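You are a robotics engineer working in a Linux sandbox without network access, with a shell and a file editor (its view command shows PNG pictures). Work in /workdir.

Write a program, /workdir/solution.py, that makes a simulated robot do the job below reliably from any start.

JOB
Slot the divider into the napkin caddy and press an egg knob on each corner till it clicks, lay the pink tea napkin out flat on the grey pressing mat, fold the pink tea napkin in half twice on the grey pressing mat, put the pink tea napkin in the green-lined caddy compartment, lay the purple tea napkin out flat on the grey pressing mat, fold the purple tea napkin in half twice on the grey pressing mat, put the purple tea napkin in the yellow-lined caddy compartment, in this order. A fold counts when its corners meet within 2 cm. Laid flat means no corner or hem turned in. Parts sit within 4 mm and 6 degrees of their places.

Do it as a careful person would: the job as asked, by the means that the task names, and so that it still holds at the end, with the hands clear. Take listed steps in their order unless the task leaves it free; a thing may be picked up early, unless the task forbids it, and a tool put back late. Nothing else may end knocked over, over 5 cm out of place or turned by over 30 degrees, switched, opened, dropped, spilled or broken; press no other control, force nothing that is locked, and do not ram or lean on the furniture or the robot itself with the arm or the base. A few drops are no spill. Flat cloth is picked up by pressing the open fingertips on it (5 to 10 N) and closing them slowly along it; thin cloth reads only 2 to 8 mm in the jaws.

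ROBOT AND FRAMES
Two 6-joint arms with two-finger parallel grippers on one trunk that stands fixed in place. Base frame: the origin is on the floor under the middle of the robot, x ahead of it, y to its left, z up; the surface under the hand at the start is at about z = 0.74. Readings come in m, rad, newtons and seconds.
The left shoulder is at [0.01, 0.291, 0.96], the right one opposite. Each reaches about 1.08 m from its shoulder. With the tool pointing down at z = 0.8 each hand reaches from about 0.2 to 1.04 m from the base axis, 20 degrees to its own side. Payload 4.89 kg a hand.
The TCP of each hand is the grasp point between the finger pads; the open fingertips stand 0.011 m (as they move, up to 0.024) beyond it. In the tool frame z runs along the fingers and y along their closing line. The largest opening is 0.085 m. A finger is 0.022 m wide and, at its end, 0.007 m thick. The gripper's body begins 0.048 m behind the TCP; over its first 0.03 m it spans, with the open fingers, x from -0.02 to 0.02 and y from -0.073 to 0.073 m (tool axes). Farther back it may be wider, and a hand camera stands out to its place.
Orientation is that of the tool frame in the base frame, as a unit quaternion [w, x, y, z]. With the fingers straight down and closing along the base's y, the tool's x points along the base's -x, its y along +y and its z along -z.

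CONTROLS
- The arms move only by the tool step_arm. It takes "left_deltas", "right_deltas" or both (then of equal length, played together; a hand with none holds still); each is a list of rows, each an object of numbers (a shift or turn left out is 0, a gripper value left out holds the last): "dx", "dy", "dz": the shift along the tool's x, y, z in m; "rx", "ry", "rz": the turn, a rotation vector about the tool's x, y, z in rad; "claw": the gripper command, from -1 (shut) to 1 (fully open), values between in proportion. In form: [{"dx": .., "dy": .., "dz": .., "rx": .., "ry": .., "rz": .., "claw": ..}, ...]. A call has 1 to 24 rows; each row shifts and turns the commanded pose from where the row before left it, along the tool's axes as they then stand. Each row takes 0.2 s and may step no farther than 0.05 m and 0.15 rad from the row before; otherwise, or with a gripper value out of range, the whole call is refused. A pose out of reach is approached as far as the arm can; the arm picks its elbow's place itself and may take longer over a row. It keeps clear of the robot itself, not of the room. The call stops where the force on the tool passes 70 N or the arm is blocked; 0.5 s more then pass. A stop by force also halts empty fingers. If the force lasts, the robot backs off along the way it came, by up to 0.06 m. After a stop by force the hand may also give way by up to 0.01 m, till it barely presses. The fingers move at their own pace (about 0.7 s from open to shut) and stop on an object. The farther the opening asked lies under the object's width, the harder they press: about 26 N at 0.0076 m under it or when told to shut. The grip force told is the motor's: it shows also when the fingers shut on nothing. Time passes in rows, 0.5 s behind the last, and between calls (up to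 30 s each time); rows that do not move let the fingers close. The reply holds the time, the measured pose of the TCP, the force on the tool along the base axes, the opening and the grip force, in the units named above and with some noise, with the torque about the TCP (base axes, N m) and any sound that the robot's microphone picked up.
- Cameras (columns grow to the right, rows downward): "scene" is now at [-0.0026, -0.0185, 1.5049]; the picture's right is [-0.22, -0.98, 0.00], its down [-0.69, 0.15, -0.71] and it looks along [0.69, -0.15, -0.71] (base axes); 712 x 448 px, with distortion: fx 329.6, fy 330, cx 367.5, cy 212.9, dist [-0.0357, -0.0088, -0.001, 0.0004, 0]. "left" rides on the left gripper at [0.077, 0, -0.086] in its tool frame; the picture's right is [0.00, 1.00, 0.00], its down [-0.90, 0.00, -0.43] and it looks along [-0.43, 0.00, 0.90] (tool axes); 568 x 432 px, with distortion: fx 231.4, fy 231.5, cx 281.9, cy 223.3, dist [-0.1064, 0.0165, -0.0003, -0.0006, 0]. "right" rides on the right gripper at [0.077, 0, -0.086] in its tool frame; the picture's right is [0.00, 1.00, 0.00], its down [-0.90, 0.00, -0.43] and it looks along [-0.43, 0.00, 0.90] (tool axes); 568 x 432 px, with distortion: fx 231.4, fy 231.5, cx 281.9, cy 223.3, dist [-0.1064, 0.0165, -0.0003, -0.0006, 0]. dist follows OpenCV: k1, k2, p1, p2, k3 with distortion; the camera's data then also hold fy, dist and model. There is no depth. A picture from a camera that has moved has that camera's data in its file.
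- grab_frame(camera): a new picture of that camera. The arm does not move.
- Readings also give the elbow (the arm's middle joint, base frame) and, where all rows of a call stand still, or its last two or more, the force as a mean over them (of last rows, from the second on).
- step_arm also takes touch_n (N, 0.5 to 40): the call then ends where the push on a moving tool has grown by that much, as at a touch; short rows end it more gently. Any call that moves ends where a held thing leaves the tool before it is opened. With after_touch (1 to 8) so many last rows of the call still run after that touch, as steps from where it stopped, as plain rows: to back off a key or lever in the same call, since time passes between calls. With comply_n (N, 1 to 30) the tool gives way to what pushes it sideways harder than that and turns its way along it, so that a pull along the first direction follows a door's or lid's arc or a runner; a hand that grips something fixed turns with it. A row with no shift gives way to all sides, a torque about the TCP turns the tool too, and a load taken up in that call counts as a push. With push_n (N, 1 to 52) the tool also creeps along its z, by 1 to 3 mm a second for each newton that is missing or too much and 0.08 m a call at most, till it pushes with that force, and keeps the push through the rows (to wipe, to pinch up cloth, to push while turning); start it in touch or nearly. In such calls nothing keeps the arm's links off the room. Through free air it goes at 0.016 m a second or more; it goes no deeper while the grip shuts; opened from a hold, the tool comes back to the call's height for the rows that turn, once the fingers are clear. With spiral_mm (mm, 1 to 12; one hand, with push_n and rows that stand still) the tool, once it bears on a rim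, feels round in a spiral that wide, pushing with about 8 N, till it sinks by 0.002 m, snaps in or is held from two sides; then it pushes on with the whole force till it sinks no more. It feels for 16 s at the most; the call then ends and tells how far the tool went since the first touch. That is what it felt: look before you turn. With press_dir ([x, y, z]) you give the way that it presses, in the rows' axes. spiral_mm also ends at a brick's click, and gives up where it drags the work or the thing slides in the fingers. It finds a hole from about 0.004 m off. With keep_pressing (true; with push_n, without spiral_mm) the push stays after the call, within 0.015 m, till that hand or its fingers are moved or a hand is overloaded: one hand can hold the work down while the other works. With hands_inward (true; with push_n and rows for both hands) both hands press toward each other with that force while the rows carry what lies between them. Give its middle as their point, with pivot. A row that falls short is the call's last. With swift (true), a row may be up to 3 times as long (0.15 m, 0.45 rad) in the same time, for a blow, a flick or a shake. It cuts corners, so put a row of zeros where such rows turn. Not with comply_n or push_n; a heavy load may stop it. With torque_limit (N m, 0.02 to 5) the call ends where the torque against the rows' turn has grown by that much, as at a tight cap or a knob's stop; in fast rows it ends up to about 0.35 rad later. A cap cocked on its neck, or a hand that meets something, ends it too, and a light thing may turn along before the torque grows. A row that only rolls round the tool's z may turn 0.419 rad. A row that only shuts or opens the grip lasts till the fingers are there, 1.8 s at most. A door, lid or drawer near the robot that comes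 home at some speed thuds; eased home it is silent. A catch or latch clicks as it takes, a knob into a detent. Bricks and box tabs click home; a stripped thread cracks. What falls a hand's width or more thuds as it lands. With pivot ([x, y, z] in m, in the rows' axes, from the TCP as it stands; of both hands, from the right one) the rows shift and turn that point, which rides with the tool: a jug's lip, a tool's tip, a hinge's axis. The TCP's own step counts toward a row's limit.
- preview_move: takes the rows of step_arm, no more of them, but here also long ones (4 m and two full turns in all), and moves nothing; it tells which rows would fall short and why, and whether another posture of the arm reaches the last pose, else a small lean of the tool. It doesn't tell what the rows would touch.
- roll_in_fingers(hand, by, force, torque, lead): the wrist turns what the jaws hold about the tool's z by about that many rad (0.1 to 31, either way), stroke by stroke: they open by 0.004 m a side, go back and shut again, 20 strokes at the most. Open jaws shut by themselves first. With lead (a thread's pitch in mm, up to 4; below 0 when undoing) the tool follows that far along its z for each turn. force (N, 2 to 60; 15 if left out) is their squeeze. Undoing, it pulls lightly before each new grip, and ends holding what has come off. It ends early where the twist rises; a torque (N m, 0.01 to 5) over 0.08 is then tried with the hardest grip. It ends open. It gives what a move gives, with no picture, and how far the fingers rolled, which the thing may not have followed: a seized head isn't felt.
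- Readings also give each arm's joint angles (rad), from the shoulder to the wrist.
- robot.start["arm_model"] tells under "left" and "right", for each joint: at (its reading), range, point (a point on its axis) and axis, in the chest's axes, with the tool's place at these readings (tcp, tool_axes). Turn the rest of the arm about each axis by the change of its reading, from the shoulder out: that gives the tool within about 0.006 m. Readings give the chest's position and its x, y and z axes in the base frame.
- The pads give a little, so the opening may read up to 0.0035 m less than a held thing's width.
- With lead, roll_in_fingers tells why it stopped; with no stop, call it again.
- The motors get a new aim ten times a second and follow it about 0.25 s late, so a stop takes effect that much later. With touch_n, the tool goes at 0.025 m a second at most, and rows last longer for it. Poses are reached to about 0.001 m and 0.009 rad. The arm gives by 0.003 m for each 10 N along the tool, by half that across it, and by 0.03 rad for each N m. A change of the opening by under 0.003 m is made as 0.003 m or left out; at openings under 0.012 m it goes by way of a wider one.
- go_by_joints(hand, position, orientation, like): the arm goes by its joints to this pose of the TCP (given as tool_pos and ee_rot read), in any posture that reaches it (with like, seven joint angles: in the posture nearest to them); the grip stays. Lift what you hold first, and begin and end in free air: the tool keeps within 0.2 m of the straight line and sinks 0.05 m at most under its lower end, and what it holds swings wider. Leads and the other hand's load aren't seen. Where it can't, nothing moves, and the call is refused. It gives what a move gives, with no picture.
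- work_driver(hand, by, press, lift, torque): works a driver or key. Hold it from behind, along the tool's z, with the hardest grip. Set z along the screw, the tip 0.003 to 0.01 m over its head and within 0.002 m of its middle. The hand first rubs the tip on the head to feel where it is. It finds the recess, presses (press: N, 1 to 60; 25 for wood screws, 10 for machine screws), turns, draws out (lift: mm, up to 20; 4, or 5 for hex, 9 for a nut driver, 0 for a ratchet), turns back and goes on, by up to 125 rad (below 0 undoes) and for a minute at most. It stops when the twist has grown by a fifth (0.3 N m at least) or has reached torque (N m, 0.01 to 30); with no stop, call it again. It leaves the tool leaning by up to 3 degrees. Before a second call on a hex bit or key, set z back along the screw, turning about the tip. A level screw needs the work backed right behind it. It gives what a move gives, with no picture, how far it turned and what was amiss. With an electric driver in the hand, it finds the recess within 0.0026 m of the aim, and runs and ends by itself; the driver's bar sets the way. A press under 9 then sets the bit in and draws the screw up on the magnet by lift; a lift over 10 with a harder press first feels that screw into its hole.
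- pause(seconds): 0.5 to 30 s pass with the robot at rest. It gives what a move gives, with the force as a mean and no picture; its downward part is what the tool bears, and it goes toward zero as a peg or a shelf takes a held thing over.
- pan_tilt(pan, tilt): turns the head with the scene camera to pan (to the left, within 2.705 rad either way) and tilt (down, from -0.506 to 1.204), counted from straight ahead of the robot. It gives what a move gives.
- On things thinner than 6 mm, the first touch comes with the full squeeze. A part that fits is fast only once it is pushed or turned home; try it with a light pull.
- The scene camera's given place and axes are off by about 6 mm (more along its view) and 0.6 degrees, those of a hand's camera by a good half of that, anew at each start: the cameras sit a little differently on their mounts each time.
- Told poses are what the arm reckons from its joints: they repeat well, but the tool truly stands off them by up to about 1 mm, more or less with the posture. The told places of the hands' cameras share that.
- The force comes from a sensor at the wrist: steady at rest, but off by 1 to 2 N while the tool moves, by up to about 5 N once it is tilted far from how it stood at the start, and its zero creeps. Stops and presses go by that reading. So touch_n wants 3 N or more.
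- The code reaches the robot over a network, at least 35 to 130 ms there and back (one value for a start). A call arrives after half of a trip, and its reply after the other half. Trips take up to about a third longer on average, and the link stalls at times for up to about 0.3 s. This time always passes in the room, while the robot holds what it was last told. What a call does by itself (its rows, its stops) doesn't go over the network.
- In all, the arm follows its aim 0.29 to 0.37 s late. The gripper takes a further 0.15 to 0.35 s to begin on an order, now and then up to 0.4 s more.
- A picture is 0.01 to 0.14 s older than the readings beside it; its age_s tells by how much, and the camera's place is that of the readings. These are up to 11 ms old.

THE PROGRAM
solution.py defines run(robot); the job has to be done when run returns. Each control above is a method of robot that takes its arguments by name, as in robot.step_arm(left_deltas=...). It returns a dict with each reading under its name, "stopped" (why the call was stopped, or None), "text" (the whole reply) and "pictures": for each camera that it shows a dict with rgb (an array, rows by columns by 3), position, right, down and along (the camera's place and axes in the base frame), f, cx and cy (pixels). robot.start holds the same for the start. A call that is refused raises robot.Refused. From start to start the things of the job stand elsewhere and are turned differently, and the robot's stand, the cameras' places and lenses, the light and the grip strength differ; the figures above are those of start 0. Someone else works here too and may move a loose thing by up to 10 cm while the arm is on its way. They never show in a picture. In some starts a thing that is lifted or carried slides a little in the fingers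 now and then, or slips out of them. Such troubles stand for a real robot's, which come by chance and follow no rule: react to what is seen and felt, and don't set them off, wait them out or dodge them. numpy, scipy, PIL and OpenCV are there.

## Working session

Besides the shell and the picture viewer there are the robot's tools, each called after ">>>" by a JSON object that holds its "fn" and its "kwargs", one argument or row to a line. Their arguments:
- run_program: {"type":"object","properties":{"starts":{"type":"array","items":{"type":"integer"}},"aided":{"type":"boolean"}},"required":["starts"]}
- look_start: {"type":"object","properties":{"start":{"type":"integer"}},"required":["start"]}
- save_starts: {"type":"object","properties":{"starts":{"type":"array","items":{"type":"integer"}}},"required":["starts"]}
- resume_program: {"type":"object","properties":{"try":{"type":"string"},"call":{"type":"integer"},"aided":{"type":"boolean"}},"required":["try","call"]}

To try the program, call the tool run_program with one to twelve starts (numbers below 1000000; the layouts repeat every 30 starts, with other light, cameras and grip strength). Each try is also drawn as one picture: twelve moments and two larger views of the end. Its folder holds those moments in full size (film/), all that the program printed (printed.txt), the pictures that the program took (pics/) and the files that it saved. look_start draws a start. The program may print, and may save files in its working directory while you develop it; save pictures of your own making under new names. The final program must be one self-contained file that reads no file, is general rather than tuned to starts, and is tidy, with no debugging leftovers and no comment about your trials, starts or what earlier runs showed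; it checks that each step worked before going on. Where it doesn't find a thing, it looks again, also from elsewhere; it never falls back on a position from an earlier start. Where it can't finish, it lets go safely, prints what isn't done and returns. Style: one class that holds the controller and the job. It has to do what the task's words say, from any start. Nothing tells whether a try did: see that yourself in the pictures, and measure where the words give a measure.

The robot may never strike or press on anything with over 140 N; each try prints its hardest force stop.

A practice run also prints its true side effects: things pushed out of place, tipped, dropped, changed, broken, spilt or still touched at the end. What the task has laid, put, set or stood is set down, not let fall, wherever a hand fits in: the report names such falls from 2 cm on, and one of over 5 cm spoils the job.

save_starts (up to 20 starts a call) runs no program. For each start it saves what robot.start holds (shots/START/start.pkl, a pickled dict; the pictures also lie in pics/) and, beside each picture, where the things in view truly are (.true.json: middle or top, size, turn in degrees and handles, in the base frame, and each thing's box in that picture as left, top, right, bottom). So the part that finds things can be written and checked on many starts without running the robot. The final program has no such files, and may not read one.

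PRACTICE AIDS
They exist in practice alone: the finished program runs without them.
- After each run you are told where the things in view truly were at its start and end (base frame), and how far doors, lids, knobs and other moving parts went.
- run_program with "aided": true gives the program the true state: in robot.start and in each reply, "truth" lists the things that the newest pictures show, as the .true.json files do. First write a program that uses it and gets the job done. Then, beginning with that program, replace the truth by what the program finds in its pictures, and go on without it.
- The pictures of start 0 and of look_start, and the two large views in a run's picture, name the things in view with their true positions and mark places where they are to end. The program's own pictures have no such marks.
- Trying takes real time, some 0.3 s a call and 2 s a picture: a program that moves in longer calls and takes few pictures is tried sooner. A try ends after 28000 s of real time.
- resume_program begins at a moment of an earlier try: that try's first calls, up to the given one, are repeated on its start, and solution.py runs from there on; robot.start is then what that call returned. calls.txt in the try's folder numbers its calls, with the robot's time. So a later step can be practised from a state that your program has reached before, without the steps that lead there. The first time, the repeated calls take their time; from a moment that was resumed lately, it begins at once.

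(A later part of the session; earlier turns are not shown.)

```bash
cd /workdir; cat src/00_head.py; cat src/50_cloth.py
```

```text
"""Assemble the napkin caddy, then flatten, fold and stow two tea napkins.

A hand's pose is (x, y, z, yaw, lean, roll): yaw turns the downward tool about
the vertical, lean tips the fingers away from the camera's side, and roll tips
them along their closing line. A frame is (x, y, yaw) on the table.
"""
from collections import namedtuple
from functools import partial
from itertools import chain

import cv2
import numpy as np
from scipy.optimize import least_squares
from scipy.spatial.transform import Rotation

HANDS = ("left", "right")
SIDE = {"left": 1.0, "right": -1.0}
SQUARE = np.array([[1.0, 1], [1, -1], [-1, -1], [-1, 1]])

# Arm and gripper geometry (m).
SHOULDER = (0.06, 0.42, 0.96)
ARM_SPAN, ARM_OFFSET, WRIST_LINK = 0.809, 0.134, 0.1
PALM, FLANGE, TOOL_LENGTH = 0.08, 0.14, 0.242  # behind the TCP
WRIST_GAP = 0.112  # the least distance between the axes of the two hands and wrists
WALL_GAPS = (0.03, 0.05, 0.058, 0.072)  # from the wall to the jaws, the camera, the flange and the wrist
HAND_CAMERA = np.array([0.077, 0.0, -0.086])
MOUNT_WEIGHTS = (300, 300, 200, 400, 400, 400)  # how firmly a camera is taken to sit as it is told to
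JAW, FINGER_HALF, FINGER_THICK = 0.085, 0.011, 0.007
OPEN_TIP, TIP = 0.011, 0.0245  # the fingertips beyond the TCP, open and shut
FINGER_LINK, FINGER_INSET = 0.05715, 0.0935  # a finger swings on this link, shut at this share of it inward

# The things of the job (m).
TABLE_Z, MAT_Z, MAT_HALF = 0.740, 0.745, 0.19
RIM_Z, LINING_Z, PEG_Z = 0.773, 0.748, 0.7765
CADDY_HALF = (0.206, 0.098)
PEG = (0.196, 0.085)
COMPARTMENT = 0.096
DIVIDER_HALF, DIVIDER_THICK, DIVIDER_Z, DIVIDER_TOP = 0.098, 0.010, 0.772, 0.797
SLOT_RISE = 0.007  # from the mat up to the slots' floor
EGG_Z, EGG_RISE = 0.760, 0.028  # an egg's middle on the mat, and from there up to a peg
EGG_RADIUS = 0.0125
EGG_HOLD = 0.015  # the TCP above a held egg's middle
NAPKIN = 0.297
STITCH = 0.0072  # from a hem to its line of stitches
LEDGE = 0.008  # how far the lower layer is to show beyond the upper one at the corners of the first fold
MIDDLE_LEDGE = 0.011  # the same midway, where it is pinched for the second fold
TOW_LENGTH = 0.1  # from the fingers to the point about which a towed napkin swings
TOW_OFFSET, TOW_LAG = 0.037, 0.08  # it is held so far beside its middle, and then lags askew by this angle

# How the jaws work on cloth, along a normal through a point: their first and last opening, the inner
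# finger's place (None if both fingers move alike), how much lower the outer one stands, and the push.
Stroke = namedtuple("Stroke", "first last anchor step force")
HEAP_PLOUGH = Stroke(0.040, 0.0, -0.034, 0.0022, 10.0)
HEM_PLOUGH = Stroke(0.036, 0.0, -0.030, 0.0014, 10.0)
CREST_PLOUGH = Stroke(0.046, 0.0, -0.034, 0.0010, 10.0)
PINCH = Stroke(0.044, 0.0, None, 0.0, 8.0)
WIDE_PINCH = Stroke(0.058, 0.0, None, 0.0, 8.0)
NUDGE = Stroke(0.0, 0.0, None, 0.0, 4.0)
LEAST_OPENING = 0.0125  # under which the jaws do not move in small steps
CREST_TILT = 0.45  # lays a fold's pinched crest over as it is set down
# How the left and the right hand may lean away from each other, the best first.
LEANS = ((0, 0), (0.15, 0.15), (0.27, 0.27), (0.36, 0.36), (0.1, 0.45), (0.45, 0.1),
         (-0.15, 0), (0, -0.15), (-0.3, 0), (0, -0.3))

# Colours as (tint, warmth) against the mat's grey: least and most of each.
COLOURS = {
    "wood": ((-0.32, -0.07), (0.22, 0.70)),
    "grey": ((-0.12, 0.12), (-0.25, 0.18)),
    "green": ((-1.30, -0.45), (-0.20, 0.50)),
    "yellow": ((-1.50, -0.42), (0.62, 2.00)),
    "brown": ((-0.10, 0.25), (0.36, 1.30)),
    "blue": ((-0.40, 0.08), (-1.30, -0.32)),
}


class Job:
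    """The controller and the job."""

    class Stuck(Exception):
        """A step cannot be finished."""

    def __init__(self, robot):
        self.robot = robot
        self.reading = robot.start
        self.aim, self.pose = {}, {}
        for hand in HANDS:
            self.pose[hand] = np.zeros(6)
            self.resync(hand)
        self.mount = {camera: np.zeros(6) for camera in ("scene",) + HANDS}
        self.grey = {camera: np.array([0.05, 0.15]) for camera in self.mount}
        self.heard = set()
        self.table = self.mat = self.caddy = self.napkin_place = self.curl = None

    # ------------------------------------------------------- seeing napkins

    @staticmethod
    def dyed(view, colour=None, glare=True):
        """Where a map shows a napkin's colour, or that of either, which pales where the picture is overexposed."""
        (tint, warmth), light = np.moveaxis(view["chroma"], -1, 0), view["rgb"].max(axis=-1)
        pale = glare & (light > max(0.88 * np.percentile(light * view["seen"], 99), 180))
        cloth = (tint > np.where(pale, -0.08, 0.19)) & (light > 45) & view["seen"]
        return cloth & ((tint - warmth > 0.33) == (colour == "purple")) if colour else cloth

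    def napkin_patch(self, view, colour):
        """The part of a map that a napkin covers, or None."""
        sure = self.dyed(view, colour, glare=False) & self.inside(view, self.table, -0.025)
        patches = self.blobs(view, self.dyed(view, colour) & self.inside(view, self.table, -0.005), 0.002, 0.003)
        return max(patches, key=lambda patch: sure[patch].sum(), default=None)

    def napkin_outline(self, picture, colour):
        """A napkin's outline in a picture, anticlockwise, and whether all of it is in view; or None."""
        view = self.table_view(picture, cell=0.004)
        sure = self.dyed(view, colour, glare=False) & self.inside(view, self.table, -0.01)
        patches = self.blobs(view, sure, 0.003, 0.012)
        if not patches:
            return None
        view = self.overhead(picture, view["xy"][patches[0]].mean(axis=0), 0.33, MAT_Z, 0.001)
        patch = self.napkin_patch(view, colour)
        if patch is None:
            return None
        whole = view["seen"][cv2.dilate(patch.astype(np.uint8), np.ones((7, 7), np.uint8)) > 0].all()
        return self.traced(view, patch), whole

    @staticmethod
    def traced(view, patch):
        """The outline of a part of a map, anticlockwise."""
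        contour = cv2.findContours(patch.astype(np.uint8), cv2.RETR_EXTERNAL, cv2.CHAIN_APPROX_NONE)[0][0][::-1, 0]
        return view["xy"][contour[:, 1], contour[:, 0]]

    def see_napkin(self, colour, near):
        """A napkin's whole outline from above."""
        def guesses():
            yield near
            for picture in self.views_of_table():
                found = self.napkin_outline(picture, colour)
                yield found and self.box(found[0])[0]

        for guess in guesses():
            for height in () if guess is None else (0.42, 0.5, 0.58):
                hand = "left" if guess[1] > -0.05 else "right"
                self.park([other for other in HANDS if other != hand])
                found = self.napkin_outline(self.look(hand, guess, height, self.outward(hand, guess)), colour)
                if found is None:
                    break
                guess = self.napkin_place = self.box(found[0])[0]
                if found[1]:
                    return found[0]
        raise self.Stuck(f"the {colour} napkin was not found")

    def vertices(self, outline):
        """Indices of the outline's points at which its convex hull bends."""
        kept = list(np.sort(cv2.convexHull(outline.astype(np.float32), returnPoints=False)[:, 0]))
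        while len(kept) > 3:
            points = outline[kept]
            before, chords = np.roll(points, 1, axis=0), np.roll(points, -1, axis=0) - np.roll(points, 1, axis=0)
            bulges = [abs((point - start) @ self.across(self.unit(chord)))
                      for point, start, chord in zip(points, before, chords)]
            if min(bulges) > 0.007:
                break
            del kept[int(np.argmin(bulges))]
        return kept

    def inner_angle(self, outline, index):
        """The outline's angle at a point, between its courses a little way off on either side."""
        near, far = (np.take(outline, index + np.array([steps, -steps]), axis=0, mode="wrap") for steps in (10, 45))
        ahead, back = far - near
        return (self.bearing(back) - self.bearing(ahead)) % (2 * np.pi)

    def brim(self, outline, point, normal):
        """The point, moved along a normal to the outline's outermost place across a finger's width."""
        offsets = outline - point
        near = offsets[(np.abs(offsets @ self.across(normal)) < 0.011) & (np.abs(offsets @ normal) < 0.025)]
        return point + normal * (np.percentile(near @ normal, 80) if len(near) else 0.0)

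    @staticmethod
    def best_path(gain):
        """The way down a table's rows, a column aside at most from row to row, that gathers the most; with its mean."""
        totals = [gain[0]]
        for row in gain[1:]:
            padded = np.pad(totals[-1] - 0.1, 1, constant_values=-1e3)
            totals.append(row + np.max([padded[:-2], totals[-1], padded[2:]], axis=0))
        path = [int(totals[-1].argmax())]
        for total in totals[-2::-1]:
            first = max(path[-1] - 1, 0)
            path.append(first + int(total[first:path[-1] + 2].argmax()))
        return np.array(path[::-1]), totals[-1].max() / len(gain)

    def hem_lines(self, picture, origin, along, inward, length):
        """How far inward of a line a folded napkin's brim and its uppermost hem run, every 2 mm of a stretch.
        The innermost line of stitches tells the hem, or its sharp edge where it curls up; NaN if none shows."""
        runs, offsets = np.arange(0.0, length, 0.0005), np.arange(-0.025, 0.055, 0.0005)
        points = origin + runs[:, None, None] * along + offsets[:, None] * inward
        rgb, seen = self.sample(picture, np.insert(points, 2, self.floor(origin) + 0.002, axis=-1))
        rgb = cv2.GaussianBlur(rgb, (0, 0), 0.6, sigmaY=4.0)[::4]
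        cloth = self.dyed(dict(rgb=rgb, chroma=self.chroma(picture, rgb), seen=seen[::4]))
        bare = ~cloth & ~np.roll(cloth, 4, axis=1) & (offsets < 0.02)
        brim = np.where(bare, np.arange(len(offsets)) + 1, 0).max(axis=1)
        cloth[:, -6:] = False
        light = np.log(rgb.sum(axis=-1) + 12)
        near, far = (np.array([np.roll(light, k, axis=1), np.roll(light, -k, axis=1)]) - light for k in (3, 6))
        groove = (3 * near.mean(axis=0) - far.mean(axis=0)) / 2
        grain = np.median(np.abs(groove[cloth])) if cloth.any() else 1.0
        stitches = np.clip(np.minimum(near.min(axis=0), groove) / max(2.5 * grain, 0.015), 0, 1) * cloth
        steps = 3 * np.abs(near[0] - near[1]) - 2 * np.abs(far[0] - far[1])
        ridges = np.minimum(-near.max(axis=0), -groove)
        edges = np.clip(np.maximum(steps / 0.2, ridges / max(6 * grain, 0.05)), 0, 1) ** 2 * cloth
        hem, outer, columns = np.full(len(rgb), np.nan), brim + 3, np.arange(len(offsets))
        while True:
            path, strength = self.best_path(stitches * (columns > outer[:, None] + 4))
            if strength < 0.42:
                break
            outer = np.maximum(path, outer)
            hem = offsets[outer] - STITCH
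        path, strength = self.best_path(edges * (offsets > np.fmax(offsets[brim] + 0.004, hem + 0.003)[:, None]))
        return offsets[brim], offsets[path] if strength > 0.5 else hem

    def corner_gaps(self, picture, corner, ways):
        """How far the uppermost sheet's corner lies inside the outline's, along the two sides that leave it."""
        lines = [self.hem_lines(picture, corner + 0.025 * along, along, inward, 0.09)
                 for inward, along in (ways, ways[::-1])]
        return [np.median((hem - brim)[:15]) for brim, hem in lines]

    def corner_tips(self, picture, corner, ways, length):
        """Where the corners of a folded napkin's sheets show: first the uppermost sheet's, where its two hems meet,
        then those that jut out of the outline. None if a hem does not show along a stretch of some length."""
        hems = np.array([self.hem_lines(picture, corner + 0.02 * along, along, inward, length)[1]
                         for inward, along in (ways, ways[::-1])])
        middle = corner + 0.02 * ways.sum(axis=0)
        view = self.overhead(picture, middle, 0.06, self.floor(middle) + 0.004, 0.0005)
        patches = self.blobs(view, self.dyed(view), 0.001, 0.003)
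        if np.isnan(hems).any() or not patches:
            return None
        uppermost = corner + np.polyfit(0.012 + 0.002 * np.arange(hems.shape[1]), hems.T, 1)[1] @ ways
        outline = self.traced(view, patches[0])
        courses = np.array([self.bearing(chord) for chord in np.roll(outline, -8, axis=0) - outline])
        bends = self.wrap(courses - np.roll(courses, 8))
        sharpest = bends >= np.max([np.roll(bends, shift) for shift in range(-6, 7)], axis=0)
        return np.vstack([uppermost, outline[sharpest & (bends > 0.6) & (np.linalg.norm(outline - corner, axis=1) < 0.036)]])

    def tip_height(self, tip, way):
        """How far over the mat a napkin's corner stands, seen from low behind it along a way across the table."""
        hand, yaw, lean = "left" if way[1] < 0 else "right", self.bearing(way), 0.5
        lens = np.append(tip - 0.22 * way, MAT_Z + 0.1)
        self.park([other for other in HANDS if other != hand])
        pose = np.array([*(lens - self.rotation(yaw, lean).apply(HAND_CAMERA)), yaw, lean, 0.0])
        self.travel({hand: self.within_reach(hand, pose)}, JAW, 0.86)
        picture = self.shoot(hand)
        aside, heights = np.meshgrid(np.arange(-0.01, 0.01, 0.0005), np.arange(0.0, 0.03, 0.0005))
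        rgb, seen = self.sample(picture, np.dstack([tip + aside[..., None] * self.across(way), MAT_Z + heights]))
        cloth = self.dyed(dict(rgb=rgb, chroma=self.chroma(picture, rgb), seen=seen), glare=False)
        return heights[cloth.sum(axis=1) > 2].max(initial=0.0)

    def peek(self, places, height, yaw):
        """Close pictures of a place for each hand named."""
        self.park([hand for hand in HANDS if hand not in places])
        self.travel({hand: self.viewpoint(hand, place, height, yaw) for hand, place in places.items()}, JAW, 0.86)
        return [self.shoot(hand) for hand in places]

    # ----------------------------------------------------- handling napkins

    def tipped(self, place, z, yaw, lean=0.0, roll=0.0):
        """The pose with the shut fingertips at a place."""
        pose = self.posed(place, z, yaw, lean, roll)
        pose[:3] -= self.rotation(yaw, lean, roll).apply([0, 0, TIP])
        return pose

    def reaching(self, hand, place, z, yaw, lean=0.0, roll=0.0):
        """The same, tipped outward as far as reach needs."""
        way = self.heading(self.outward(hand, place) - yaw)
        for tilt in np.arange(0.0, 0.9, 0.04):
            pose = self.tipped(place, z, yaw, *([lean, roll] + tilt * way))
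            if self.reachable(hand, pose):
                return pose
        return self.within_reach(hand, self.tipped(place, z, yaw, lean, roll))

    def fingertips(self, pose):
        return pose[:3] + self.rotation(*pose[3:]).apply([0, 0, TIP])

    def floor(self, place):
        if np.all(self.offsets_in(self.caddy, place) < CADDY_HALF):
            return LINING_Z
        return MAT_Z if self.on_mat(place) else TABLE_Z

    def has_room(self, place):
        """Whether fingers can work at a place, which is on the table and away from the caddy's walls."""
        off = self.offsets_in(self.caddy, place)
        in_compartment = np.all(np.abs(off - [COMPARTMENT, 0.0]) < 0.068)
        return place[0] > self.near_edge() + 0.02 and (in_compartment or np.any(off - CADDY_HALF > 0.03))

    def near_edge(self):
        return self.table[:, 0].min()

    def holding(self, hand):
        return self.opening(hand) > 0.0006 and self.reading[hand + "_gripper_force"] > 1.0

    def stroke_poses(self, grips, stroke, width, rise=0.0):
        """The hands' poses at one opening of a stroke; a grip is (point, normal, yaw, lean)."""
        drawn_back = TIP - OPEN_TIP + FINGER_LINK * (np.cos(np.arcsin(JAW / 2 / FINGER_LINK - FINGER_INSET))
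                                                     - np.cos(np.arcsin(width / 2 / FINGER_LINK - FINGER_INSET)))
        slope = stroke.step / (max(width, 0.016) + FINGER_THICK)
        rise += abs(slope) * (width + FINGER_THICK) / 2 - drawn_back
        poses = {}
        for hand, (point, normal, yaw, lean) in grips.items():
            place = point if stroke.anchor is None else point + (stroke.anchor + width / 2) * normal
            roll = -slope * np.sign(self.across(self.heading(yaw)) @ normal)
            poses[hand] = self.tipped(place, self.floor(point) + FINGER_HALF * abs(np.sin(lean)) + rise, yaw, lean, roll)
        return poses

    def can_take(self, poses):
        return self.apart(poses) and all(map(self.reachable, poses, poses.values()))

    def can_stroke(self, grips, stroke):
        return all(self.has_room(grip[0]) for grip in grips.values()) and \
            all(self.can_take(self.stroke_poses(grips, stroke, width, rise))
                for width, rise in ((stroke.first, 0.04), (stroke.last, -0.005)))

    def lone_grip(self, point, normal, stroke):
        """A grip for one hand that can make a stroke there, as upright as may be; or None.
        Without a normal the jaws close across the arm's plane."""
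        for lean in (0.0, 0.15, 0.3, 0.45, 0.6):
            for hand in HANDS if point[1] > -0.05 else HANDS[::-1]:
                plane = self.outward(hand, point)
                way = self.across(self.heading(plane)) if normal is None else normal
                grips = {hand: (point, way, plane + self.wrap(self.bearing(way) + np.pi / 2 - plane, np.pi), lean)}
                if self.can_stroke(grips, stroke):
                    return grips
        return None

    def pair_grips(self, points, normal, stroke, track=None, choices=LEANS):
        """Grips for the left and the right hand at two points, with the cameras outboard where the wrists allow
        it, and leaning as room and reach need, there and on the track from their middle; None if there are none."""
        along = self.wrap(self.bearing(points[1] - points[0]) + np.pi / 2)
        holds = {}
        for hand, point in zip(HANDS, points):
            yaw = along - SIDE[hand] * np.pi / 2
            inboard = abs(yaw - self.outward(hand, point)) > 2.85
            holds[hand] = (point, yaw + inboard * SIDE[hand] * np.pi, 1 - 2 * inboard)
        for leans in choices:
            grips = {hand: (point, normal, yaw, sign * lean)
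                     for (hand, (point, yaw, sign)), lean in zip(holds.items(), leans)}
            middle, hold = self.hold(grips, stroke)
            if self.can_stroke(grips, stroke) and (track is None or self.can_carry(hold, track(middle))):
                return grips
        return None

    def reach_poses(self, poses, jaws=None, **options):
        return self.move({hand: [pose] for hand, pose in poses.items()}, jaws, **options)

    def bear_down(self, grips, stroke):
        """Bring the fingertips down where a stroke begins, till they press; False if they did not get there."""
        self.park([hand for hand in HANDS if hand not in grips])
        if not self.travel(self.stroke_poses(grips, stroke, stroke.first, 0.07), stroke.first, 0.84):
            return False
        self.reach_poses(self.stroke_poses(grips, stroke, stroke.first, 0.002), step=0.018)
        return self.reach_poses({hand: self.pose[hand] for hand in grips}, rest=2, push_n=stroke.force)

    def rise(self, hands, height):
        """Lift the hands out of a push."""
        self.reach_poses({hand: self.shifted(hand, height) for hand in hands}, step=0.012, rest=1)
        for hand in hands:
            self.resync(hand)

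    def work_jaws(self, grips, stroke):
        """Press the fingertips on the cloth and slowly open or shut them along it."""
        if self.bear_down(grips, stroke):
            last = max(stroke.last, LEAST_OPENING)
            widths = [*np.linspace(stroke.first, last, int(abs(last - stroke.first) / 0.004) + 1), stroke.last]
            if stroke.anchor is None:
                self.move({hand: [self.pose[hand]] * len(widths[1:]) for hand in grips}, widths[1:], push_n=stroke.force)
            else:
                self.plough(grips, stroke, widths)
            for _ in range(2):
                if not stroke.last and any(self.reading[hand + "_gripper_force"] < 2 for hand in grips):
                    self.set_jaws(grips, 0.0)
        self.rise(grips, 0.018)

    def plough(self, grips, stroke, widths):
        """Take the jaws through openings while the hands shift so that the inner fingers stay in their places."""
        stages = [self.stroke_poses(grips, stroke, width, 0.0 if width else 0.001) for width in widths]
        paths = {}
        for hand in grips:
            path = self.pose[hand] + [poses[hand] - stages[0][hand] for poses in stages]
            paths[hand] = np.stack([(path[:-1] + path[1:]) / 2, path[1:]], axis=1).reshape(-1, 6)
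        self.move(paths, np.repeat(widths[1:], 2), rest=0 if stroke.last else 3)

    def take(self, grips, stroke):
        """Pick up cloth; True if every hand got some, else they let go again."""
        self.work_jaws(grips, stroke)
        caught = all(map(self.holding, grips))
        if not caught:
            self.release(grips)
        return caught

    def nudge(self, grips, shifts):
        """Press lightly on the uppermost layer with shut fingers and slide it."""
        if grips is None:
            return
        if self.bear_down(grips, NUDGE):
            slid = {hand: self.pose[hand] + [*shift, 0, 0, 0, 0] for hand, shift in zip(grips, shifts)}
            self.reach_poses(slid, step=0.003, rest=1)
        self.rise(grips, 0.018)

    def hold(self, grips, stroke):
        """The middle between the shut fingertips, and each hand's offset from it and attitude."""
        poses = self.stroke_poses(grips, stroke._replace(step=0.0), 0.0)
        middle = np.mean([self.fingertips(pose)[:2] for pose in poses.values()], axis=0)
        return middle, {hand: (self.fingertips(pose)[:2] - middle, pose[3:]) for hand, pose in poses.items()}

    def held_poses(self, hold, x, y, rise, turn, *tilt):
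        """The hands' poses with the hold's middle at a place over the mat, turned, and tipped toward x and y."""
        poses = {}
        for hand, (offset, (yaw, *slant)) in hold.items():
            slant = slant + self.placed(np.array([0, 0, -yaw - turn]), tilt or (0.0, 0.0))
            poses[hand] = self.reaching(hand, self.placed(np.array([x, y, turn]), offset), MAT_Z + rise, yaw + turn, *slant)
        return poses

    def can_carry(self, hold, track):
        stages = np.array([[poses[hand] for hand in hold] for poses in (self.held_poses(hold, *point) for point in track)])
        stages = np.concatenate(np.linspace(stages[:-1], stages[1:], 4))
        return all(self.apart(dict(zip(hold, poses))) for poses in stages)

    def carry(self, hold, track, step=0.045):
        """Take a hold through waypoints for as long as a hand has cloth; True if every hand still has."""
        stages = [self.held_poses(hold, *point) for point in track]
        while stages and any(map(self.holding, hold)):
            if self.move({hand: [poses[hand] for poses in stages] for hand in hold}, step=step, rest=1):
                break
            gaps = [sum(np.linalg.norm(poses[hand][:3] - self.pose[hand][:3]) for hand in hold) for poses in stages]
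            self.reach_poses(stages[int(np.argmin(gaps))], step=step)
            stages = stages[int(np.argmin(gaps)) + 1:]
        return all(map(self.holding, hold))

    def drag_track(self, middle, turn, length, x, y, tilt=0.0):
        """Waypoints that lift cloth of some length till it hangs free, let it down in front of the table and
        draw it over the table's edge, which irons out what trails, to a place on the mat."""
        front, rise = self.near_edge() - (0.05 if length < NAPKIN else 0.07), min(0.3 * length, 0.075)
        halfway = 0.6 * middle + 0.4 * np.array([front, y])
        return [(*middle, 0.04, 0.0), (*halfway, length + 0.03, turn / 2), (front, y, length + 0.02, turn),
                (front, y, rise, turn), (x - 0.12, y, rise, turn), (x - 0.02, y, 0.025, turn, -tilt, 0.0),
                (x, y, 0.009, turn, -tilt, 0.0)]

    def drag(self, grips, stroke, track):
        """Take the napkin and lay it down along a track; True if no hand missed or lost it."""
        if not self.take(grips, stroke):
            return False
        middle, hold = self.hold(grips, stroke)
        track = track(middle)
        kept = self.carry(hold, track[:4]) and self.carry(hold, track[4:], 0.035)
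        if not kept:
            self.carry(hold, self.drag_track(middle, track[-1][3], NAPKIN, self.mat[0] + 0.15, track[-1][1])[4:])
        self.release(hold)
        return kept

    def release(self, hands, width=0.015):
        """Open a little and draw the fingers off the cloth along their length."""
        self.set_jaws(hands, width)
        back = {hand: self.pose[hand] - np.append(self.aim[hand][1].apply([0, 0, 0.04]), [0, 0, 0]) for hand in hands}
        self.reach_poses({hand: self.within_reach(hand, pose) for hand, pose in back.items()}, step=0.02)
```

```bash
cd /workdir; cat dbg.py; cat e43.py; cat e35.py; cat t50.py; cat build.sh; cat mkres.sh
```

```text
import pickle, zlib
_n=[0]; V={}; SALT=0; RNG=[None]; CAP=[3000]; ST=dict(colour='pink',stage='')
def seed(robot): RNG[0]=np.random.default_rng(zlib.crc32(repr(robot.start['left_tool_pos']).encode()+repr(robot.start['right_tool_pos']).encode())+SALT)
def choose(*a): return a[RNG[0].integers(len(a))]
def wrap(name):
    def deco(f):
        old=getattr(Job,name); setattr(Job,name,lambda j,*a,**k:f(j,lambda *b,**c:old(j,*b,**c),*a,**k))
    return deco
def nearest(j,c):
    L=j.robot.things('tea napkin'); return min(L,key=lambda t:np.linalg.norm(np.array(t['centre'][:2])-c[:2])) if L else None
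def dump(j,name,pic,**k): pickle.dump(dict(k,colour=ST['colour'],stage=ST['stage'],mat=j.mat,caddy=j.caddy,pic=pic,mount=j.mount,grey=j.grey,table=j.table),open(name,'wb'))
def mm(x): return np.nan_to_num(1000*np.asarray(x,float),nan=999).round().astype(int).tolist()
def corners(n):
    if not n: return ''
    C=np.array(n['own_corners']); D=np.linalg.norm(C[:,None]-C,axis=2); d=np.sort(D[np.triu_indices(4,1)])
    return 'FOUR %d %s'%(1000*d[-1],mm(C-C.mean(0))) if d[-1]<.08 else 'PAIRS %s'%mm([(C[a]-C[b])*np.sign(C[a,2]-C[b,2]+1e-6) for a in range(4) for b in range(a) if D[a,b]<.07]) if d[1]<.07 else 'Z %s'%mm(C[:,2]-MAT_Z)
@wrap('shoot')
def _(j,f,c):
    p=f(c); j.robot.last=p; return p
@wrap('see_napkin')
def _(j,f,colour,near):
    if time.time()-j.robot.t0>CAP[0]: raise j.Stuck('time')
    ST['colour']=colour; o=f(colour,near); c=j.box(o)[0]; v=j.overhead(j.robot.last,c,0.24,MAT_Z,0.0012); n=nearest(j,c); _n[0]+=1
    im=np.ascontiguousarray(np.clip(v['rgb'],0,255).astype(np.uint8)); px=lambda p:tuple(np.round((np.array(p[:2])-v['xy'][0,0])/v['cell']).astype(int).tolist())
    for p in o[j.vertices(o)]: cv2.circle(im,px(p),2,(255,255,0),-1)
    for p in n['own_corners'] if n else (): cv2.circle(im,px(p),5,(0,255,0),1)
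    ST.update(im=im,px=px,file='d%02d.png'%_n[0],text='%s %.2f/%s'%(ST['stage'],j.spread(o),n and n['lies_open'])); save()
    dump(j,'d%02d.pkl'%_n[0],j.robot.last,outline=o,nap=n)
    log('SEE',_n[0],colour,ST['stage'],'%.2f'%j.spread(o),n and n['lies_open'],'box',mm(2*j.box(o)[1]),'top',n and n['top_z'],corners(n)); return o
def save():
    im=np.ascontiguousarray(ST['im'].transpose(1,0,2)[::-1,::-1]); cv2.putText(im,ST['text'],(200,14),0,0.5,(255,255,255),1); cv2.imwrite(ST['file'],im[...,::-1])
@wrap('bear_down')
def _(j,f,grips,stroke):
    if 'im' in ST:
        for h,g in grips.items(): cv2.line(ST['im'],ST['px'](g[0]),ST['px'](g[0]-0.015*g[1]),(0,0,255) if h=='left' else (0,0,0),2)
        save()
    ok=f(grips,stroke); log('PRESS',ok,mm(stroke[:2]),{h[0]:np.round([*g[0],*g[2:]],3).tolist() for h,g in grips.items()}); return ok
@wrap('take')
def _(j,f,grips,stroke):
    ok=f(grips,stroke); log('BITE',ST['stage'],ok,len(grips),'pinch' if stroke.anchor is None else 'plough',mm(stroke.first),ST.get('bite')); return ok
@wrap('work_jaws')
def _(j,f,grips,stroke):
    f(grips,stroke); ST['bite']=[(round(1000*j.opening(h),1),round(j.reading[h+'_gripper_force'])) for h in grips]
@wrap('carry')
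def _(j,f,*a):
    ok=f(*a)
    if not ok: log('LOST')
    return ok
@wrap('flaws')
def _(j,f,o):
    r=f(o); log('FLAWS',mm([x[0] for x in r])); return r
@wrap('peek')
def _(j,f,places,height,yaw):
    P=f(places,height,yaw)
    for p,place in zip(P,places.values()):
        _n[0]+=1; n=nearest(j,place); dump(j,'c%02d.pkl'%_n[0],p,place=place,nap=n)
    log('PEEK',_n[0],ST['stage'],corners(n)); return P
@wrap('corner_gaps')
def _(j,f,picture,corner,ways):
    r=f(picture,corner,ways); log('GAPS',mm(r),np.round(np.array([*corner,*ways[0],*ways[1]],float),4).tolist()); return r
@wrap('corner_tips')
def _(j,f,picture,corner,ways,length):
    t=f(picture,corner,ways,length); r=np.nan if t is None else np.linalg.norm(t[:,None]-t,axis=2).max()
    log('GAPS',mm([r,0]),np.round(np.array([*corner,*ways[0],*ways[1]],float),4).tolist()); return t
@wrap('tip_height')
def _(j,f,tip,way):
    r=f(tip,way); n=nearest(j,tip); dump(j,'t%02d.pkl'%_n[0],j.robot.last,tip=tip,way=way,nap=n); log('CURL',_n[0],mm(r),n and mm(np.array(n['own_corners'])[:,2]-MAT_Z)); return r
@wrap('hem_lines')
def _(j,f,*a):
    r=f(*a)
    if a[-1]==.068: b,u=np.median(np.array(r)[:,np.r_[:9,-9:0]],axis=1); log('HEM',mm(0),mm(b),mm(u))
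    return r
@wrap('socket_depth')
def _(j,f,c,w):
    r=f(c,w); log('SOCKET',w,r,[(e['centre'],e.get('tilt')) for e in j.robot.things('egg knob')]); return r
@wrap('nudge')
def _(j,f,grips,shifts):
    log('NUDGE',grips and len(grips),mm(shifts)); f(grips,shifts)
def staged(name,tag,before=None):
    @wrap(name)
    def _(j,f,*a):
        ST['stage']=tag
        if before: before()
        r=f(*a); log('STEP',name,r is not None if name in ('flatten','stow') else r,'t=%.0f/%.0f'%(j.reading['clock'],time.time()-j.robot.t0),V); return r
def vary(tag): pass
for name,tag in (('flatten','flat'),('fold_first','fold1'),('square_up','square'),('fold_second','fold2'),('stow','stow')): staged(name,tag,lambda tag=tag:vary(tag))
@wrap('corners_meet')
def _(j,f,*a):
    r=f(*a); log('STEP corners_meet',ST['stage'],r); return r
@wrap('fit_eggs')
def _(j,f):
    f(); log('ASSEMBLED',j.reading['clock'],time.time()-j.robot.t0)
    log('CAL',repr(dict(mat=j.mat.tolist(),table=j.table.tolist(),caddy=j.caddy.tolist(),mount={k:v.tolist() for k,v in j.mount.items()},grey={k:v.tolist() for k,v in j.grey.items()})))
def whole(robot):
    r=Spy(robot); j=Job(r); seed(robot); j.run(); j.shoot('scene')
    for n in r.things('tea napkin'): log('FINAL',n['centre'],n['lies_open'],n['top_z'],corners(n))
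    log('END',j.reading['clock'],time.time()-r.t0)
CAP[0]=2300
@wrap('corners_meet')
def _(j,f,outline,toward,slack):
    j.curl=j.curl or 0.; f(outline,toward,.03); return True
def run(robot): whole(robot)
def local(j,n,e):
    C=np.array(n['own_corners']); o=np.argsort(C[:,2]) if 'order' not in ST else ST['order']; ST['order']=o; D=(C-C.mean(0))[o]; D=np.c_[D[:,:2]@e,D[:,:2]@j.across(e),D[:,2]]
    return '%d u %s v %s z %s top %s'%(1000*np.linalg.norm(D[:,None]-D,axis=2).max(),mm(D[:,0]),mm(D[:,1]),mm(C[o,2]-MAT_Z),mm(n['top_z']-MAT_Z))
def snap(j,tag,h,e):
    p=j.shoot(h); _n[0]+=1; n=nearest(j,j.pose['right']); cv2.imwrite('p%02d_%s.png'%(_n[0],tag),p['rgb'][::-1,::-1,::-1] if h=='left' else p['rgb'][...,::-1])
    print('SNAP',_n[0],tag,round(1000*j.opening('right'),1),'f',np.round(j.reading['right_ft_force'],1),'m',np.round(j.reading['right_moment'],2),n and local(j,n,e))
def side(j,at,way,dist=.19):
    # left camera low, looking along way at a point
    yaw=j.bearing(way); lean=.85; lens=np.append(at-dist*way,MAT_Z+.055)
    return np.array([*(lens-j.rotation(yaw,lean).apply(HAND_CAMERA)),yaw,lean,0.])
def run(robot):
    r=Spy(robot); j=calibrated(Job(r),0); n=variant(); K=CREST_PLOUGH
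    o=j.see_napkin('pink',j.mat[:2]); near,far=j.corners_of(o)
    normal=j.unit(np.sum(far-near,axis=0)+j.across(far[1]-far[0]+near[1]-near[0])); crest=j.brim(o,far.mean(0),normal)
    grips={'right':(crest,normal,j.bearing(normal)+np.pi/2,0.)}
    j.travel({'left':side(j,crest-.02*normal,-j.across(normal),.25)},JAW,.88); j.park=lambda *a:0; snap(j,'before','left',normal)
    j.bear_down(grips,K); snap(j,'down','left',normal)
    widths=[*np.linspace(K.first,LEAST_OPENING,10),0.]
    for a,b in ((0,3),(3,6),(6,9),(9,10)):
        j.plough(grips,K._replace(last=widths[b]),widths[a:b+1]); snap(j,'w%d'%(1000*widths[b]),'left',normal)
    j.rise(grips,.018); snap(j,'up','left',normal)
    middle,hold=j.hold(grips,K); j.carry(hold,[(*(middle+.04*normal),.02,0.)],.02); snap(j,'tow','left',normal)
    j.release(hold); snap(j,'free','left',normal)
from t37 import *
# per-sheet corner offsets in the quarter's own frame: u toward crest, v toward spine
def frame(P,X):
    c,(w,h),a=cv2.minAreaRect(P['outline'].astype(np.float32)); a=np.radians(a); c=np.array(c); m=X[:,:2].mean(0)
    ax=[np.array([np.cos(a+k*np.pi/2),np.sin(a+k*np.pi/2)]) for k in range(4)]
    return sorted(ax,key=lambda v:-(c-m)@v)[:2]
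R=[];S=[]
for c in seqs(sys.argv[1]):
    if 'fold2' not in c or not c['fold2']['nap']: continue
    X=C(c,'fold2'); L=''.join(c['lines']); hand=re.search(r'STEP fold_second (\w+)',L).group(1)
    if hand=='None': continue
    Ps=[pickle.load(open(c['d']+'/d%02d.pkl'%int(l.split()[1]),'rb')) for l in c['lines'] if l.startswith('SEE') and l.split()[3] in('fold2','stow')]
    A=frame(Ps[0],X); u,v=sorted(A,key=lambda a:-a[0]); hd=np.sign(u[0]*v[1]-u[1]*v[0])
    order=[0,1,2,3] if hand=='right' else [3,2,1,0]
    def loc(X,u,v): Y=X[order]; Y=Y-Y.mean(0); return np.r_[Y[:,:2]@u,Y[:,:2]@v],X[order][:,2],1000*np.linalg.norm(Y[:,None]-Y,axis=2).max()
    a,z,F=loc(X,u,v); bites=re.findall(r'BITE (?:fold2|stow).*',L); b=' '.join('/'.join(re.findall(r'\(([-\d.]+),',l)) for l in bites)
    s='%3s#%2d %s u %s v %s z %s F%2d'%(c['d'][14:],c['fold2']['n'],hand[0],r(a[:4]),r(a[4:]),r(z-.745),F); R.append(a)
    if 'stow' in c and c['stow']['nap']:
        X2=C(c,'stow'); A=frame(c['stow'],X2); u2,v2=A if np.sign(A[0][0]*A[1][1]-A[0][1]*A[1][0])==hd else A[::-1]
        a2,z2,F2=loc(X2,u2,v2); s+=' | du %s dv %s z %s F%2d'%(r((a2-a)[:4]),r((a2-a)[4:]),r(z2-.748),F2); S.append(a2-a)
    print(s,b)
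print(r(np.median(R,0)),'|',r(np.std(R,0))); print(r(np.median(S,0)),'|',r(np.std(S,0)))
#!/bin/bash
# build.sh            -> final program ; build.sh exp.py -> dev program
cd /workdir
if [ -z "$1" ]; then cat src/*.py > solution.py; else cat $(ls src/*.py | grep -v 99_run) dev.py dbg.py cal.py "$@" > solution.py; fi
python3 -m py_compile solution.py
#!/bin/bash
# mkres.sh runs/047_start58 -> res.py : calibration of that try under key 0
echo "CAL[0]=$(grep -h '^CAL' $1/log.txt | cut -c5-)" > res.py
cat >> res.py <<'F'
def variant():
    try:
        n=int(open('/workdir/tmp/counter').read()); open('/workdir/tmp/counter','w').write(str(n+1)); return n
    except Exception as e:
        print('no counter',repr(e)); return -1
F
```

```bash
cd /workdir; python3 t50.py 085; echo; python3 t50.py 066; ls runs | tail -40; cat tmp/counter; cat e41.py; cat lib38.py
```

```text
116#14 l u   9  -4  -8   4 v   0  -1   6  -5 z   1   4   5  15 F19 | du  -6  -7  -2  15 dv   2   0  -2   1 z   1   5   6  14 F31 2.9/3.3 2.0
116#34 l u   9  -2  -4  -5 v   1  -7  -1   7 z   0   2   7  12 F19 | du  -8   0   5   3 dv   1   1  -2  -1 z   1   2   9   7 F13 2.0/2.9 3.3
117#18 l u   3   0   2  -6 v   2  -2  -3   3 z   1   4   6   9 F12 | du  -8  -5  -2  15 dv   4   4   1  -8 z   0   3   6  16 F24 2.3/2.9 2.3
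117#42 l u   4   5 -13   4 v   1  -2   1   1 z   2   6   6  17 F20 | du  -5  -3   1   7 dv  -2   1  -1   2 z   4   9  10  18 F24 2.3/8.3 2.3
118#13 l u   7  -6  -3   1 v   4   2  -8   2 z   1   5   3   8 F16 | du   0   0   0   1 dv  -2   0   1   1 z   1   4   3   7 F14 2.4/3.5 4.4
118#32 r u   1  -3   0   2 v   1  -1  -2   3 z   1   3  17   6 F16 | du  -8  -3  -1  12 dv   0   1   2  -3 z   1   7  20   9 F22 2.9/6.8 4.0
119#21 l u   3  -2   2  -3 v  -4  -2   1   5 z   1   7  14  16 F18 | du  -3  -8   3   8 dv   1   2  -1  -2 z   0   9  15  19 F20 3.1/3.6 4.3
119#36 l u   7   2 -12   2 v   2  -8   5   2 z   1   5   1  14 F19 | du -10  -5   7   8 dv   3   5  -3  -5 z   1  10   8  16 F21 1.9/2.4 2.4
120#13 r u   4  -2  -3   1 v   3  -1  -3   2 z   1   4   5   7 F10 | du  -6  -2   1   8 dv   3   2   0  -4 z   2   5   6   5 F14 3.6/2.4 2.9
120#39 r u   7  -1  -5   0 v  -1  -2  -3   5 z   1   8  13  16 F17 2.9/1.9 1.7
121#17 l u   5  -3  -1  -1 v   0  -3  -1   4 z   1   6   9   9 F10 | du  -3  -4   3   4 dv   1   1  -1  -1 z   1   8  10  10 F11 3.1/2.9 2.9
121#34 l u -10 -11   4  17 v  13  20 -21 -11 z   1  16   1   6 F46 | du  -7  -6  -1  14 dv -10  -7  12   4 z   1  16   2  13 F51 2.9/2.9 2.3
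122#18 l u   5  -7  -4   5 v  -5   1  -9  13 z   1   7   1   5 F24 | du  -9  -5  -1  16 dv  -1   3   4  -7 z   1  16  21   6 F34 8.7/2.9 2.1
122#36 l u  13  -5  -4  -5 v   0  -1  -2   4 z   1   1  10  10 F20 | du  -7 -10   9   8 dv   2   4  -3  -4 z   1   4  11  10 F23 2.5/3.6 7.2
123#16 l u   0   2  -3   1 v   0   1  -2   0 z   1  10  18  15 F17 | du  -7  -4  -2  13 dv   2   2   2  -6 z   1  10  18  13 F25 7.6/2.9 2.3
123#33 l u   1  -3  -4   7 v   3   5  -5  -2 z   1   4   6   7 F12 | du -16  -7   8  15 dv   0  -2   4  -2 z   1   8  22  20 F41 5.9/4.0 3.2
124#18 l u   6  -5  -6   6 v   2  11  -8  -6 z   1   1   1   5 F20 | du  -8  -3   1  10 dv   0  -2   3  -1 z   1   2   6   9 F29 3.2/3.2 2.9
124#39 l u   5  -2  -3   0 v   1  -6   0   4 z   1   8   8  10 F11 | du  -4  -7   6   5 dv   0   5  -2  -2 z   1  10  10  11 F14 3.2/3.5 2.9
125#14 l u   3   5  -2  -5 v  -4 -10   3  11 z   1   3  16   7 F23 | du  -3  -7  -2  12 dv  -2   4   1  -3 z   1   6  15  10 F18 2.7/3.2 7.3
126#13 l u   8  -3  -1  -3 v   4   0  -5   1 z   1   2   9   9 F15 2.3/4.0 2.3
127#14 l u   7  -6   2  -5 v   4  -1  -4   1 z   1   1   5  10 F15 | du  -8 -10  -9  27 dv   2   3   2  -6 z   1   1   9  21 F43 3.2/3.2 1.7
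127#32 l u   3   0  -2   0 v   5   0  -8   2 z   1   2   3   5 F13 | du -18   1   6  11 dv  -1  -1   4  -1 z   1   8  19  11 F28 2.0/3.2 3.5
  5  -3  -3   0   1  -1  -2   2 |   4   4   4   5   4   6   6   5
 -7  -5   1  11   1   2   1  -2 |   4   3   4   6   3   3   3   3

103#19 r u   7  -3  -2  -1 v   1  -2  -1   3 z   0   4  10   9 F13 | du  -3  -3  -3   8 dv   1   1   1  -4 z  -3   1   6   5 F12 2.9/3.2 0.0 1.6
103#36 r u   5  -1  -2  -1 v   1  -2  -3   3 z   1   5   7   9 F10 | du  -1  -2  -1   4 dv   0   1   0  -1 z   1   7   9   8 F11 3.6/2.9 1.6
104#15 l u   7  -4  -4   1 v   1   1  -2   0 z   1   3   3  11 F11 | du  -4   0   0   4 dv   2   0   1  -4 z   1   5   5  11 F12 1.9/3.2 1.9
105#15 l u   3  -2  -1   0 v   2  -4  -1   4 z   1   6   7   7 F 9 | du  -7  -6  -1  14 dv   4   4   0  -9 z   1   9  10  13 F24 2.8/3.2 1.8
105#37 l u   7  -4  -5   1 v   0  -2   0   2 z   1   2   3  18 F18 | du  -6  -2  -1   9 dv   3   3   2  -7 z   1   2   4  16 F21 2.4/3.5 3.5
106#13 l u   6  -2  -2  -1 v   3  -3   0  -1 z   0   1   5   7 F10 | du  -8  -2  -1  12 dv   5   2   0  -7 z   1   1   4   4 F20 2.8/3.6 2.8
106#36 l u   3   1  -9   5 v   4  -2  -1  -2 z   1   8   7  19 F19 2.8/4.4
107#18 l u  16  16 -19 -13 v -12 -11   2  20 z   1  14   1   4 F43 2.4/2.4
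107#40 l u  -8  -7   0  14 v   8   9 -11  -5 z   1  10   6  12 F27 2.4/2.9
108#18 l u   8 -25   8  10 v  -2  22 -11 -10 z   1   6   5   7 F46 2.3/2.3
108#34 l u  19  13 -38   5 v -12 -12  29  -5 z   1   6   8   9 F70 2.6/2.3
109#15 l u   6  -5  -5   4 v   9  -8  -3   2 z   0   1   5  18 F21 | du  -2  -3  -4   9 dv   2   2   0  -4 z   0   1   6  20 F28 2.9/2.9 1.6
109#34 l u   3  -2  -3   2 v   2  -1  -4   3 z   1   3  12   6 F14 | du  -1  -2   0   4 dv  -1   0   1   1 z  -2   2  10   4 F13 2.3/3.2 0.0 0.0 1.2
110#16 l u   5   0  -2  -3 v  -4 -11   1  14 z   1   1   5   9 F25 8.0/2.8
110#41 l u   8  -1  -4  -2 v  -2  -3   1   5 z   1   7   6   5 F13 | du  -1  -2  -2   5 dv   0   0   0  -1 z  -2   4   3   4 F14 2.4/3.6 0.0 0.0
111#14 l u   8   0  -3  -4 v  -1  -4  -1   6 z   1   2   4  10 F15 | du  -3  -1   2   3 dv   2   1   0  -2 z   1   3   4  11 F11 2.3/2.7 1.5
111#32 l u   7  -4  -3  -1 v  -1  -1   1   2 z   0   2   3  11 F13 2.3/2.3
112#15 l u   4  -2  -5   2 v   5   0  -2  -3 z   1   1   1   6 F10 | du   0  -3  -1   4 dv  -3   0   2   1 z   1   2   3   8 F13 2.5/3.1 1.5
112#34 l u   7 -11   0   4 v   0   9 -10   0 z   1   6   1   9 F22 2.5/2.5
113#13 l u   4  -7   0   3 v   5   3  -2  -5 z   0   1  11  13 F18 2.4/3.6
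113#30 l u   5 -13  -1   9 v   5  17 -12  -9 z   1   6   1   5 F33 2.0/2.4
115#14 l u   7 -20   9   4 v  -1  18  -9  -7 z   1   5  10  10 F40 2.9/2.9
115#29 l u   4 -10   2   4 v  -1   9 -10   1 z   2   9   7  12 F22 2.9/3.1
115#43 l u   8   5  -7  -6 v -10  -7   4  13 z   1   1   2  14 F29 2.9/3.1
  6  -3  -3   2   1  -2  -2   2 |   5   9   9   5   5   9   8   7
 -3  -2  -1   5   2   1   0  -4 |   3   1   2   3   2   1   1   3
066_start105
066_start106
066_start107
066_start108
066_start109
066_start110
066_start111
066_start112
066_start113
066_start115
067_start101
068_start101
069_start101
070_start101
071_start101
072_start101
073_start101
074_start101
075_start101
076_start115
077_start115
078_start115
079_start115
080_start115
081_start115
082_start115
083_start115
084_start115
085_start116
085_start117
085_start118
085_start119
085_start120
085_start121
085_start122
085_start123
085_start124
085_start125
085_start126
085_start127
3# (contact shift inward, hem lean, force, width, extra ledge)
VAR=[(0,.27,8.,.058,0),(.003,.27,8.,.058,0),(0,.27,8.,.07,0),(0.,.45,8.,.058,0),(0,.27,14.,.058,0),(0,.27,8.,.058,.004)]
def zoom(j,tag,h):
    p=j.shoot(h); _n[0]+=1; im=p['rgb'][230:370,212:352]; cv2.imwrite('z%02d_%s.png'%(_n[0],tag),cv2.resize(im,None,fx=2.8,fy=2.8,interpolation=cv2.INTER_CUBIC)[...,::-1])
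def run(robot):
    global MIDDLE_LEDGE
    r=Spy(robot); j=calibrated(Job(r),0); n=variant(); shift,lean,force,width,extra=VAR[n]; print(VAR[n]); MIDDLE_LEDGE=.0085+extra
    outline=j.see_napkin('pink',j.mat[:2]); near,far=j.corners_of(outline)
    ahead=j.across(j.unit(near[1]-near[0])); hem=j.brim(outline,near.mean(axis=0),-ahead); spine=j.brim(outline,hem+(far.mean(axis=0)-hem)@ahead*ahead,ahead)
    ledge=j.middle_ledge(hem,ahead)
    take,carry=j.take,j.carry
    def t(*a):
        ok=take(*a); print('bite',ST['bite']); zoom(j,'up','right'); return ok
    def c(hold,track,*a):
        ok=carry(hold,track[:3] if len(track)==4 else track,*a)
        if len(track)==4: zoom(j,'hang','right'); print('hang',[round(1000*j.opening(h),1) for h in HANDS]); ok=carry(hold,track[3:],*a)
        return ok
    j.take,j.carry=t,c
    j.fold([spine-.0155*ahead,ledge+(.0098+shift+.011*(np.cos(lean)-np.cos(.27)))*ahead],Stroke(width,0.,None,0.,force),[(.27,lean)])
    j.see_napkin('pink',j.mat[:2]); print(local(j,nearest(j,j.mat),np.array([1.,0])))
def local(j,n,e):
    C=np.array(n['own_corners']); o=ST.setdefault('order',np.argsort(C[:,2])); D=(C-C.mean(0))[o]; D=np.c_[D[:,:2]@e,D[:,:2]@j.across(e),D[:,2]]
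    return '%d u %s v %s z %s top %s'%(1000*np.linalg.norm(D[:,None]-D,axis=2).max(),mm(D[:,0]),mm(D[:,1]),mm(C[o,2]-MAT_Z),mm(n['top_z']-MAT_Z))
def snap(j,tag,h='right'):
    e=j.heading(j.pose['right'][3]-np.pi/2) if tag!='start' else np.array([1.,0])
    p=j.shoot(h); _n[0]+=1; n=nearest(j,j.pose['right'] if tag!='start' else j.mat); cv2.imwrite('p%02d_%s.png'%(_n[0],tag),p['rgb'][::-1,::-1,::-1] if h=='left' else p['rgb'][...,::-1])
    print(tag,round(1000*j.opening('right'),1),n and local(j,n,e))
```

```bash
cd /workdir; tail -30 runs/085_start126/log.txt | cut -c1-260; ls runs/085_start126 | head -80; cat runs/085_start126/printed.txt | tail -5
```

```text
  . t=527.0/960 n14 r 0.7474 -0.3853 0.9489 f+0.5+0.1+0.1 o85.1 g0 m-0.01+0.08  
  . t=530.6/965 n12 r 0.6500 -0.0863 1.0691 f+0.5+0.0+0.2 o85.1 g0 m+0.00+0.08  
SEE 15 pink fold2 0.27 0.26 box [160, 158] top 0.769 FOUR 15 [[-3, 1, 4], [-1, -5, 4], [-3, 0, -3], [8, 4, -4]]
  . t=534.9/970 n13 r 0.6587 -0.1452 0.8369 f+0.4+0.3+0.2 o46.5 g0 m-0.03+0.08  
  . t=536.4/973 n4 r 0.6581 -0.1457 0.7694 f+0.3-0.1+1.4 o46.5 g0 m+0.02+0.07  
  . t=537.7/978 n3 r 0.6586 -0.1457 0.7685 f-0.7-0.2+9.1 o47.2 g2 m-0.07+0.24 {'push_n': 10.0} 
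PRESS True [46, 0] {'r': [0.668, -0.146, 1.549, 0.0]}
  . t=542.6/1000 n21 r 0.6389 -0.1453 0.7721 f+5.2+0.5+9.5 o6.9 g9 m-0.08+0.01  
  . t=544.5/1010 n3 r 0.6354 -0.1452 0.7851 f+0.4+0.2-0.3 o2.3 g26 m-0.02+0.08  
BITE stow True 1 plough 46 [(2.3, 26)]
  . t=549.2/1035 n20 r 0.6215 -0.2981 0.7811 f+0.7+0.1+0.1 o2.3 g26 m+0.01+0.11  
  . t=553.3/1060 n17 r 0.6039 -0.4883 0.7885 f+0.3-0.1+0.1 o2.3 g26 m+0.00+0.06  
  . t=554.4/1066 n1 r 0.6039 -0.4883 0.7885 f+0.0-0.2+0.5 o15.5 g0 m+0.03+0.01  
  . t=555.5/1071 n2 r 0.6040 -0.4884 0.8284 f-0.1+0.0-0.6 o15.5 g0 m+0.00+0.01  
STEP stow True t=556/1071 {}
  . t=557.9/1074 n8 r 0.7090 -0.4574 1.0693 f+0.3-0.1+0.2 o85.1 g0 m+0.01+0.05  
  . t=560.5/1078 n9 r 0.4634 -0.5601 1.0809 f+0.5+0.3+0.4 o85.1 g0 m-0.04+0.08  
  . t=563.4/1083 n9 r 0.7011 -0.4649 1.0689 f+0.3-0.6+0.0 o85.1 g0 m+0.07+0.06  
  . t=566.4/1086 n11 r 0.7172 -0.0879 1.0289 f+0.7+0.0+0.2 o85.1 g0 m+0.01+0.10  
  . t=569.7/1091 n11 r 0.7011 -0.4561 1.0694 f+0.8+0.0+0.4 o85.1 g0 m+0.00+0.13  
  . t=573.0/1095 n12 r 0.8704 -0.1065 1.0455 f+0.0+0.2-0.1 o85.1 g0 m-0.03+0.01  
  . t=576.2/1099 n12 r 0.7184 -0.4859 1.0298 f+0.9-0.4+0.6 o85.1 g0 m+0.06+0.13  
  . t=578.5/1102 n7 r 0.9033 -0.4715 1.0372 f+0.0+0.1-0.4 o85.1 g0 m-0.01+0.03  
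  . t=582.0/1107 n13 r 0.4593 -0.5593 1.0820 f+0.2+0.1-0.3 o85.1 g0 m+0.00+0.04  
  . t=585.1/1110 n12 l 0.7183 0.2254 1.0298 f+1.1+0.4+0.3 o85.1 g0 m-0.08+0.14  
  . t=587.3/1113 n7 l 0.8924 0.2298 1.0417 f+0.6-0.4+0.3 o85.1 g0 m+0.05+0.09  
  . t=591.2/1118 n15 l 0.4606 0.5592 1.0823 f+1.4+0.0+0.6 o85.1 g0 m-0.01+0.18  
FINAL [0.64, -0.438, 0.753] 0.25 0.772 FOUR 25 [[-5, -13, 9], [-2, 3, 0], [1, 7, -5], [7, 3, -6]]
FINAL [0.856, 0.221, 0.756] 0.21 0.787 Z [3, -4, -4, -4]
END 591.2 1119.0371017456055
c07.pkl
c08.pkl
c09.pkl
c10.pkl
c12.pkl
c14.pkl
calls.txt
d01.pkl
d01.png
d02.pkl
d02.png
d03.pkl
d03.png
d04.pkl
d04.png
d05.pkl
d05.png
d06.pkl
d06.png
d11.pkl
d11.png
d13.pkl
d13.png
d15.pkl
d15.png
film
film.png
log.txt
pics
printed.txt
solution.py
t14.pkl
Stopped: the pink napkin was not found. Not done: flattening, folding and stowing the pink napkin; flattening, folding and stowing the purple napkin.
```

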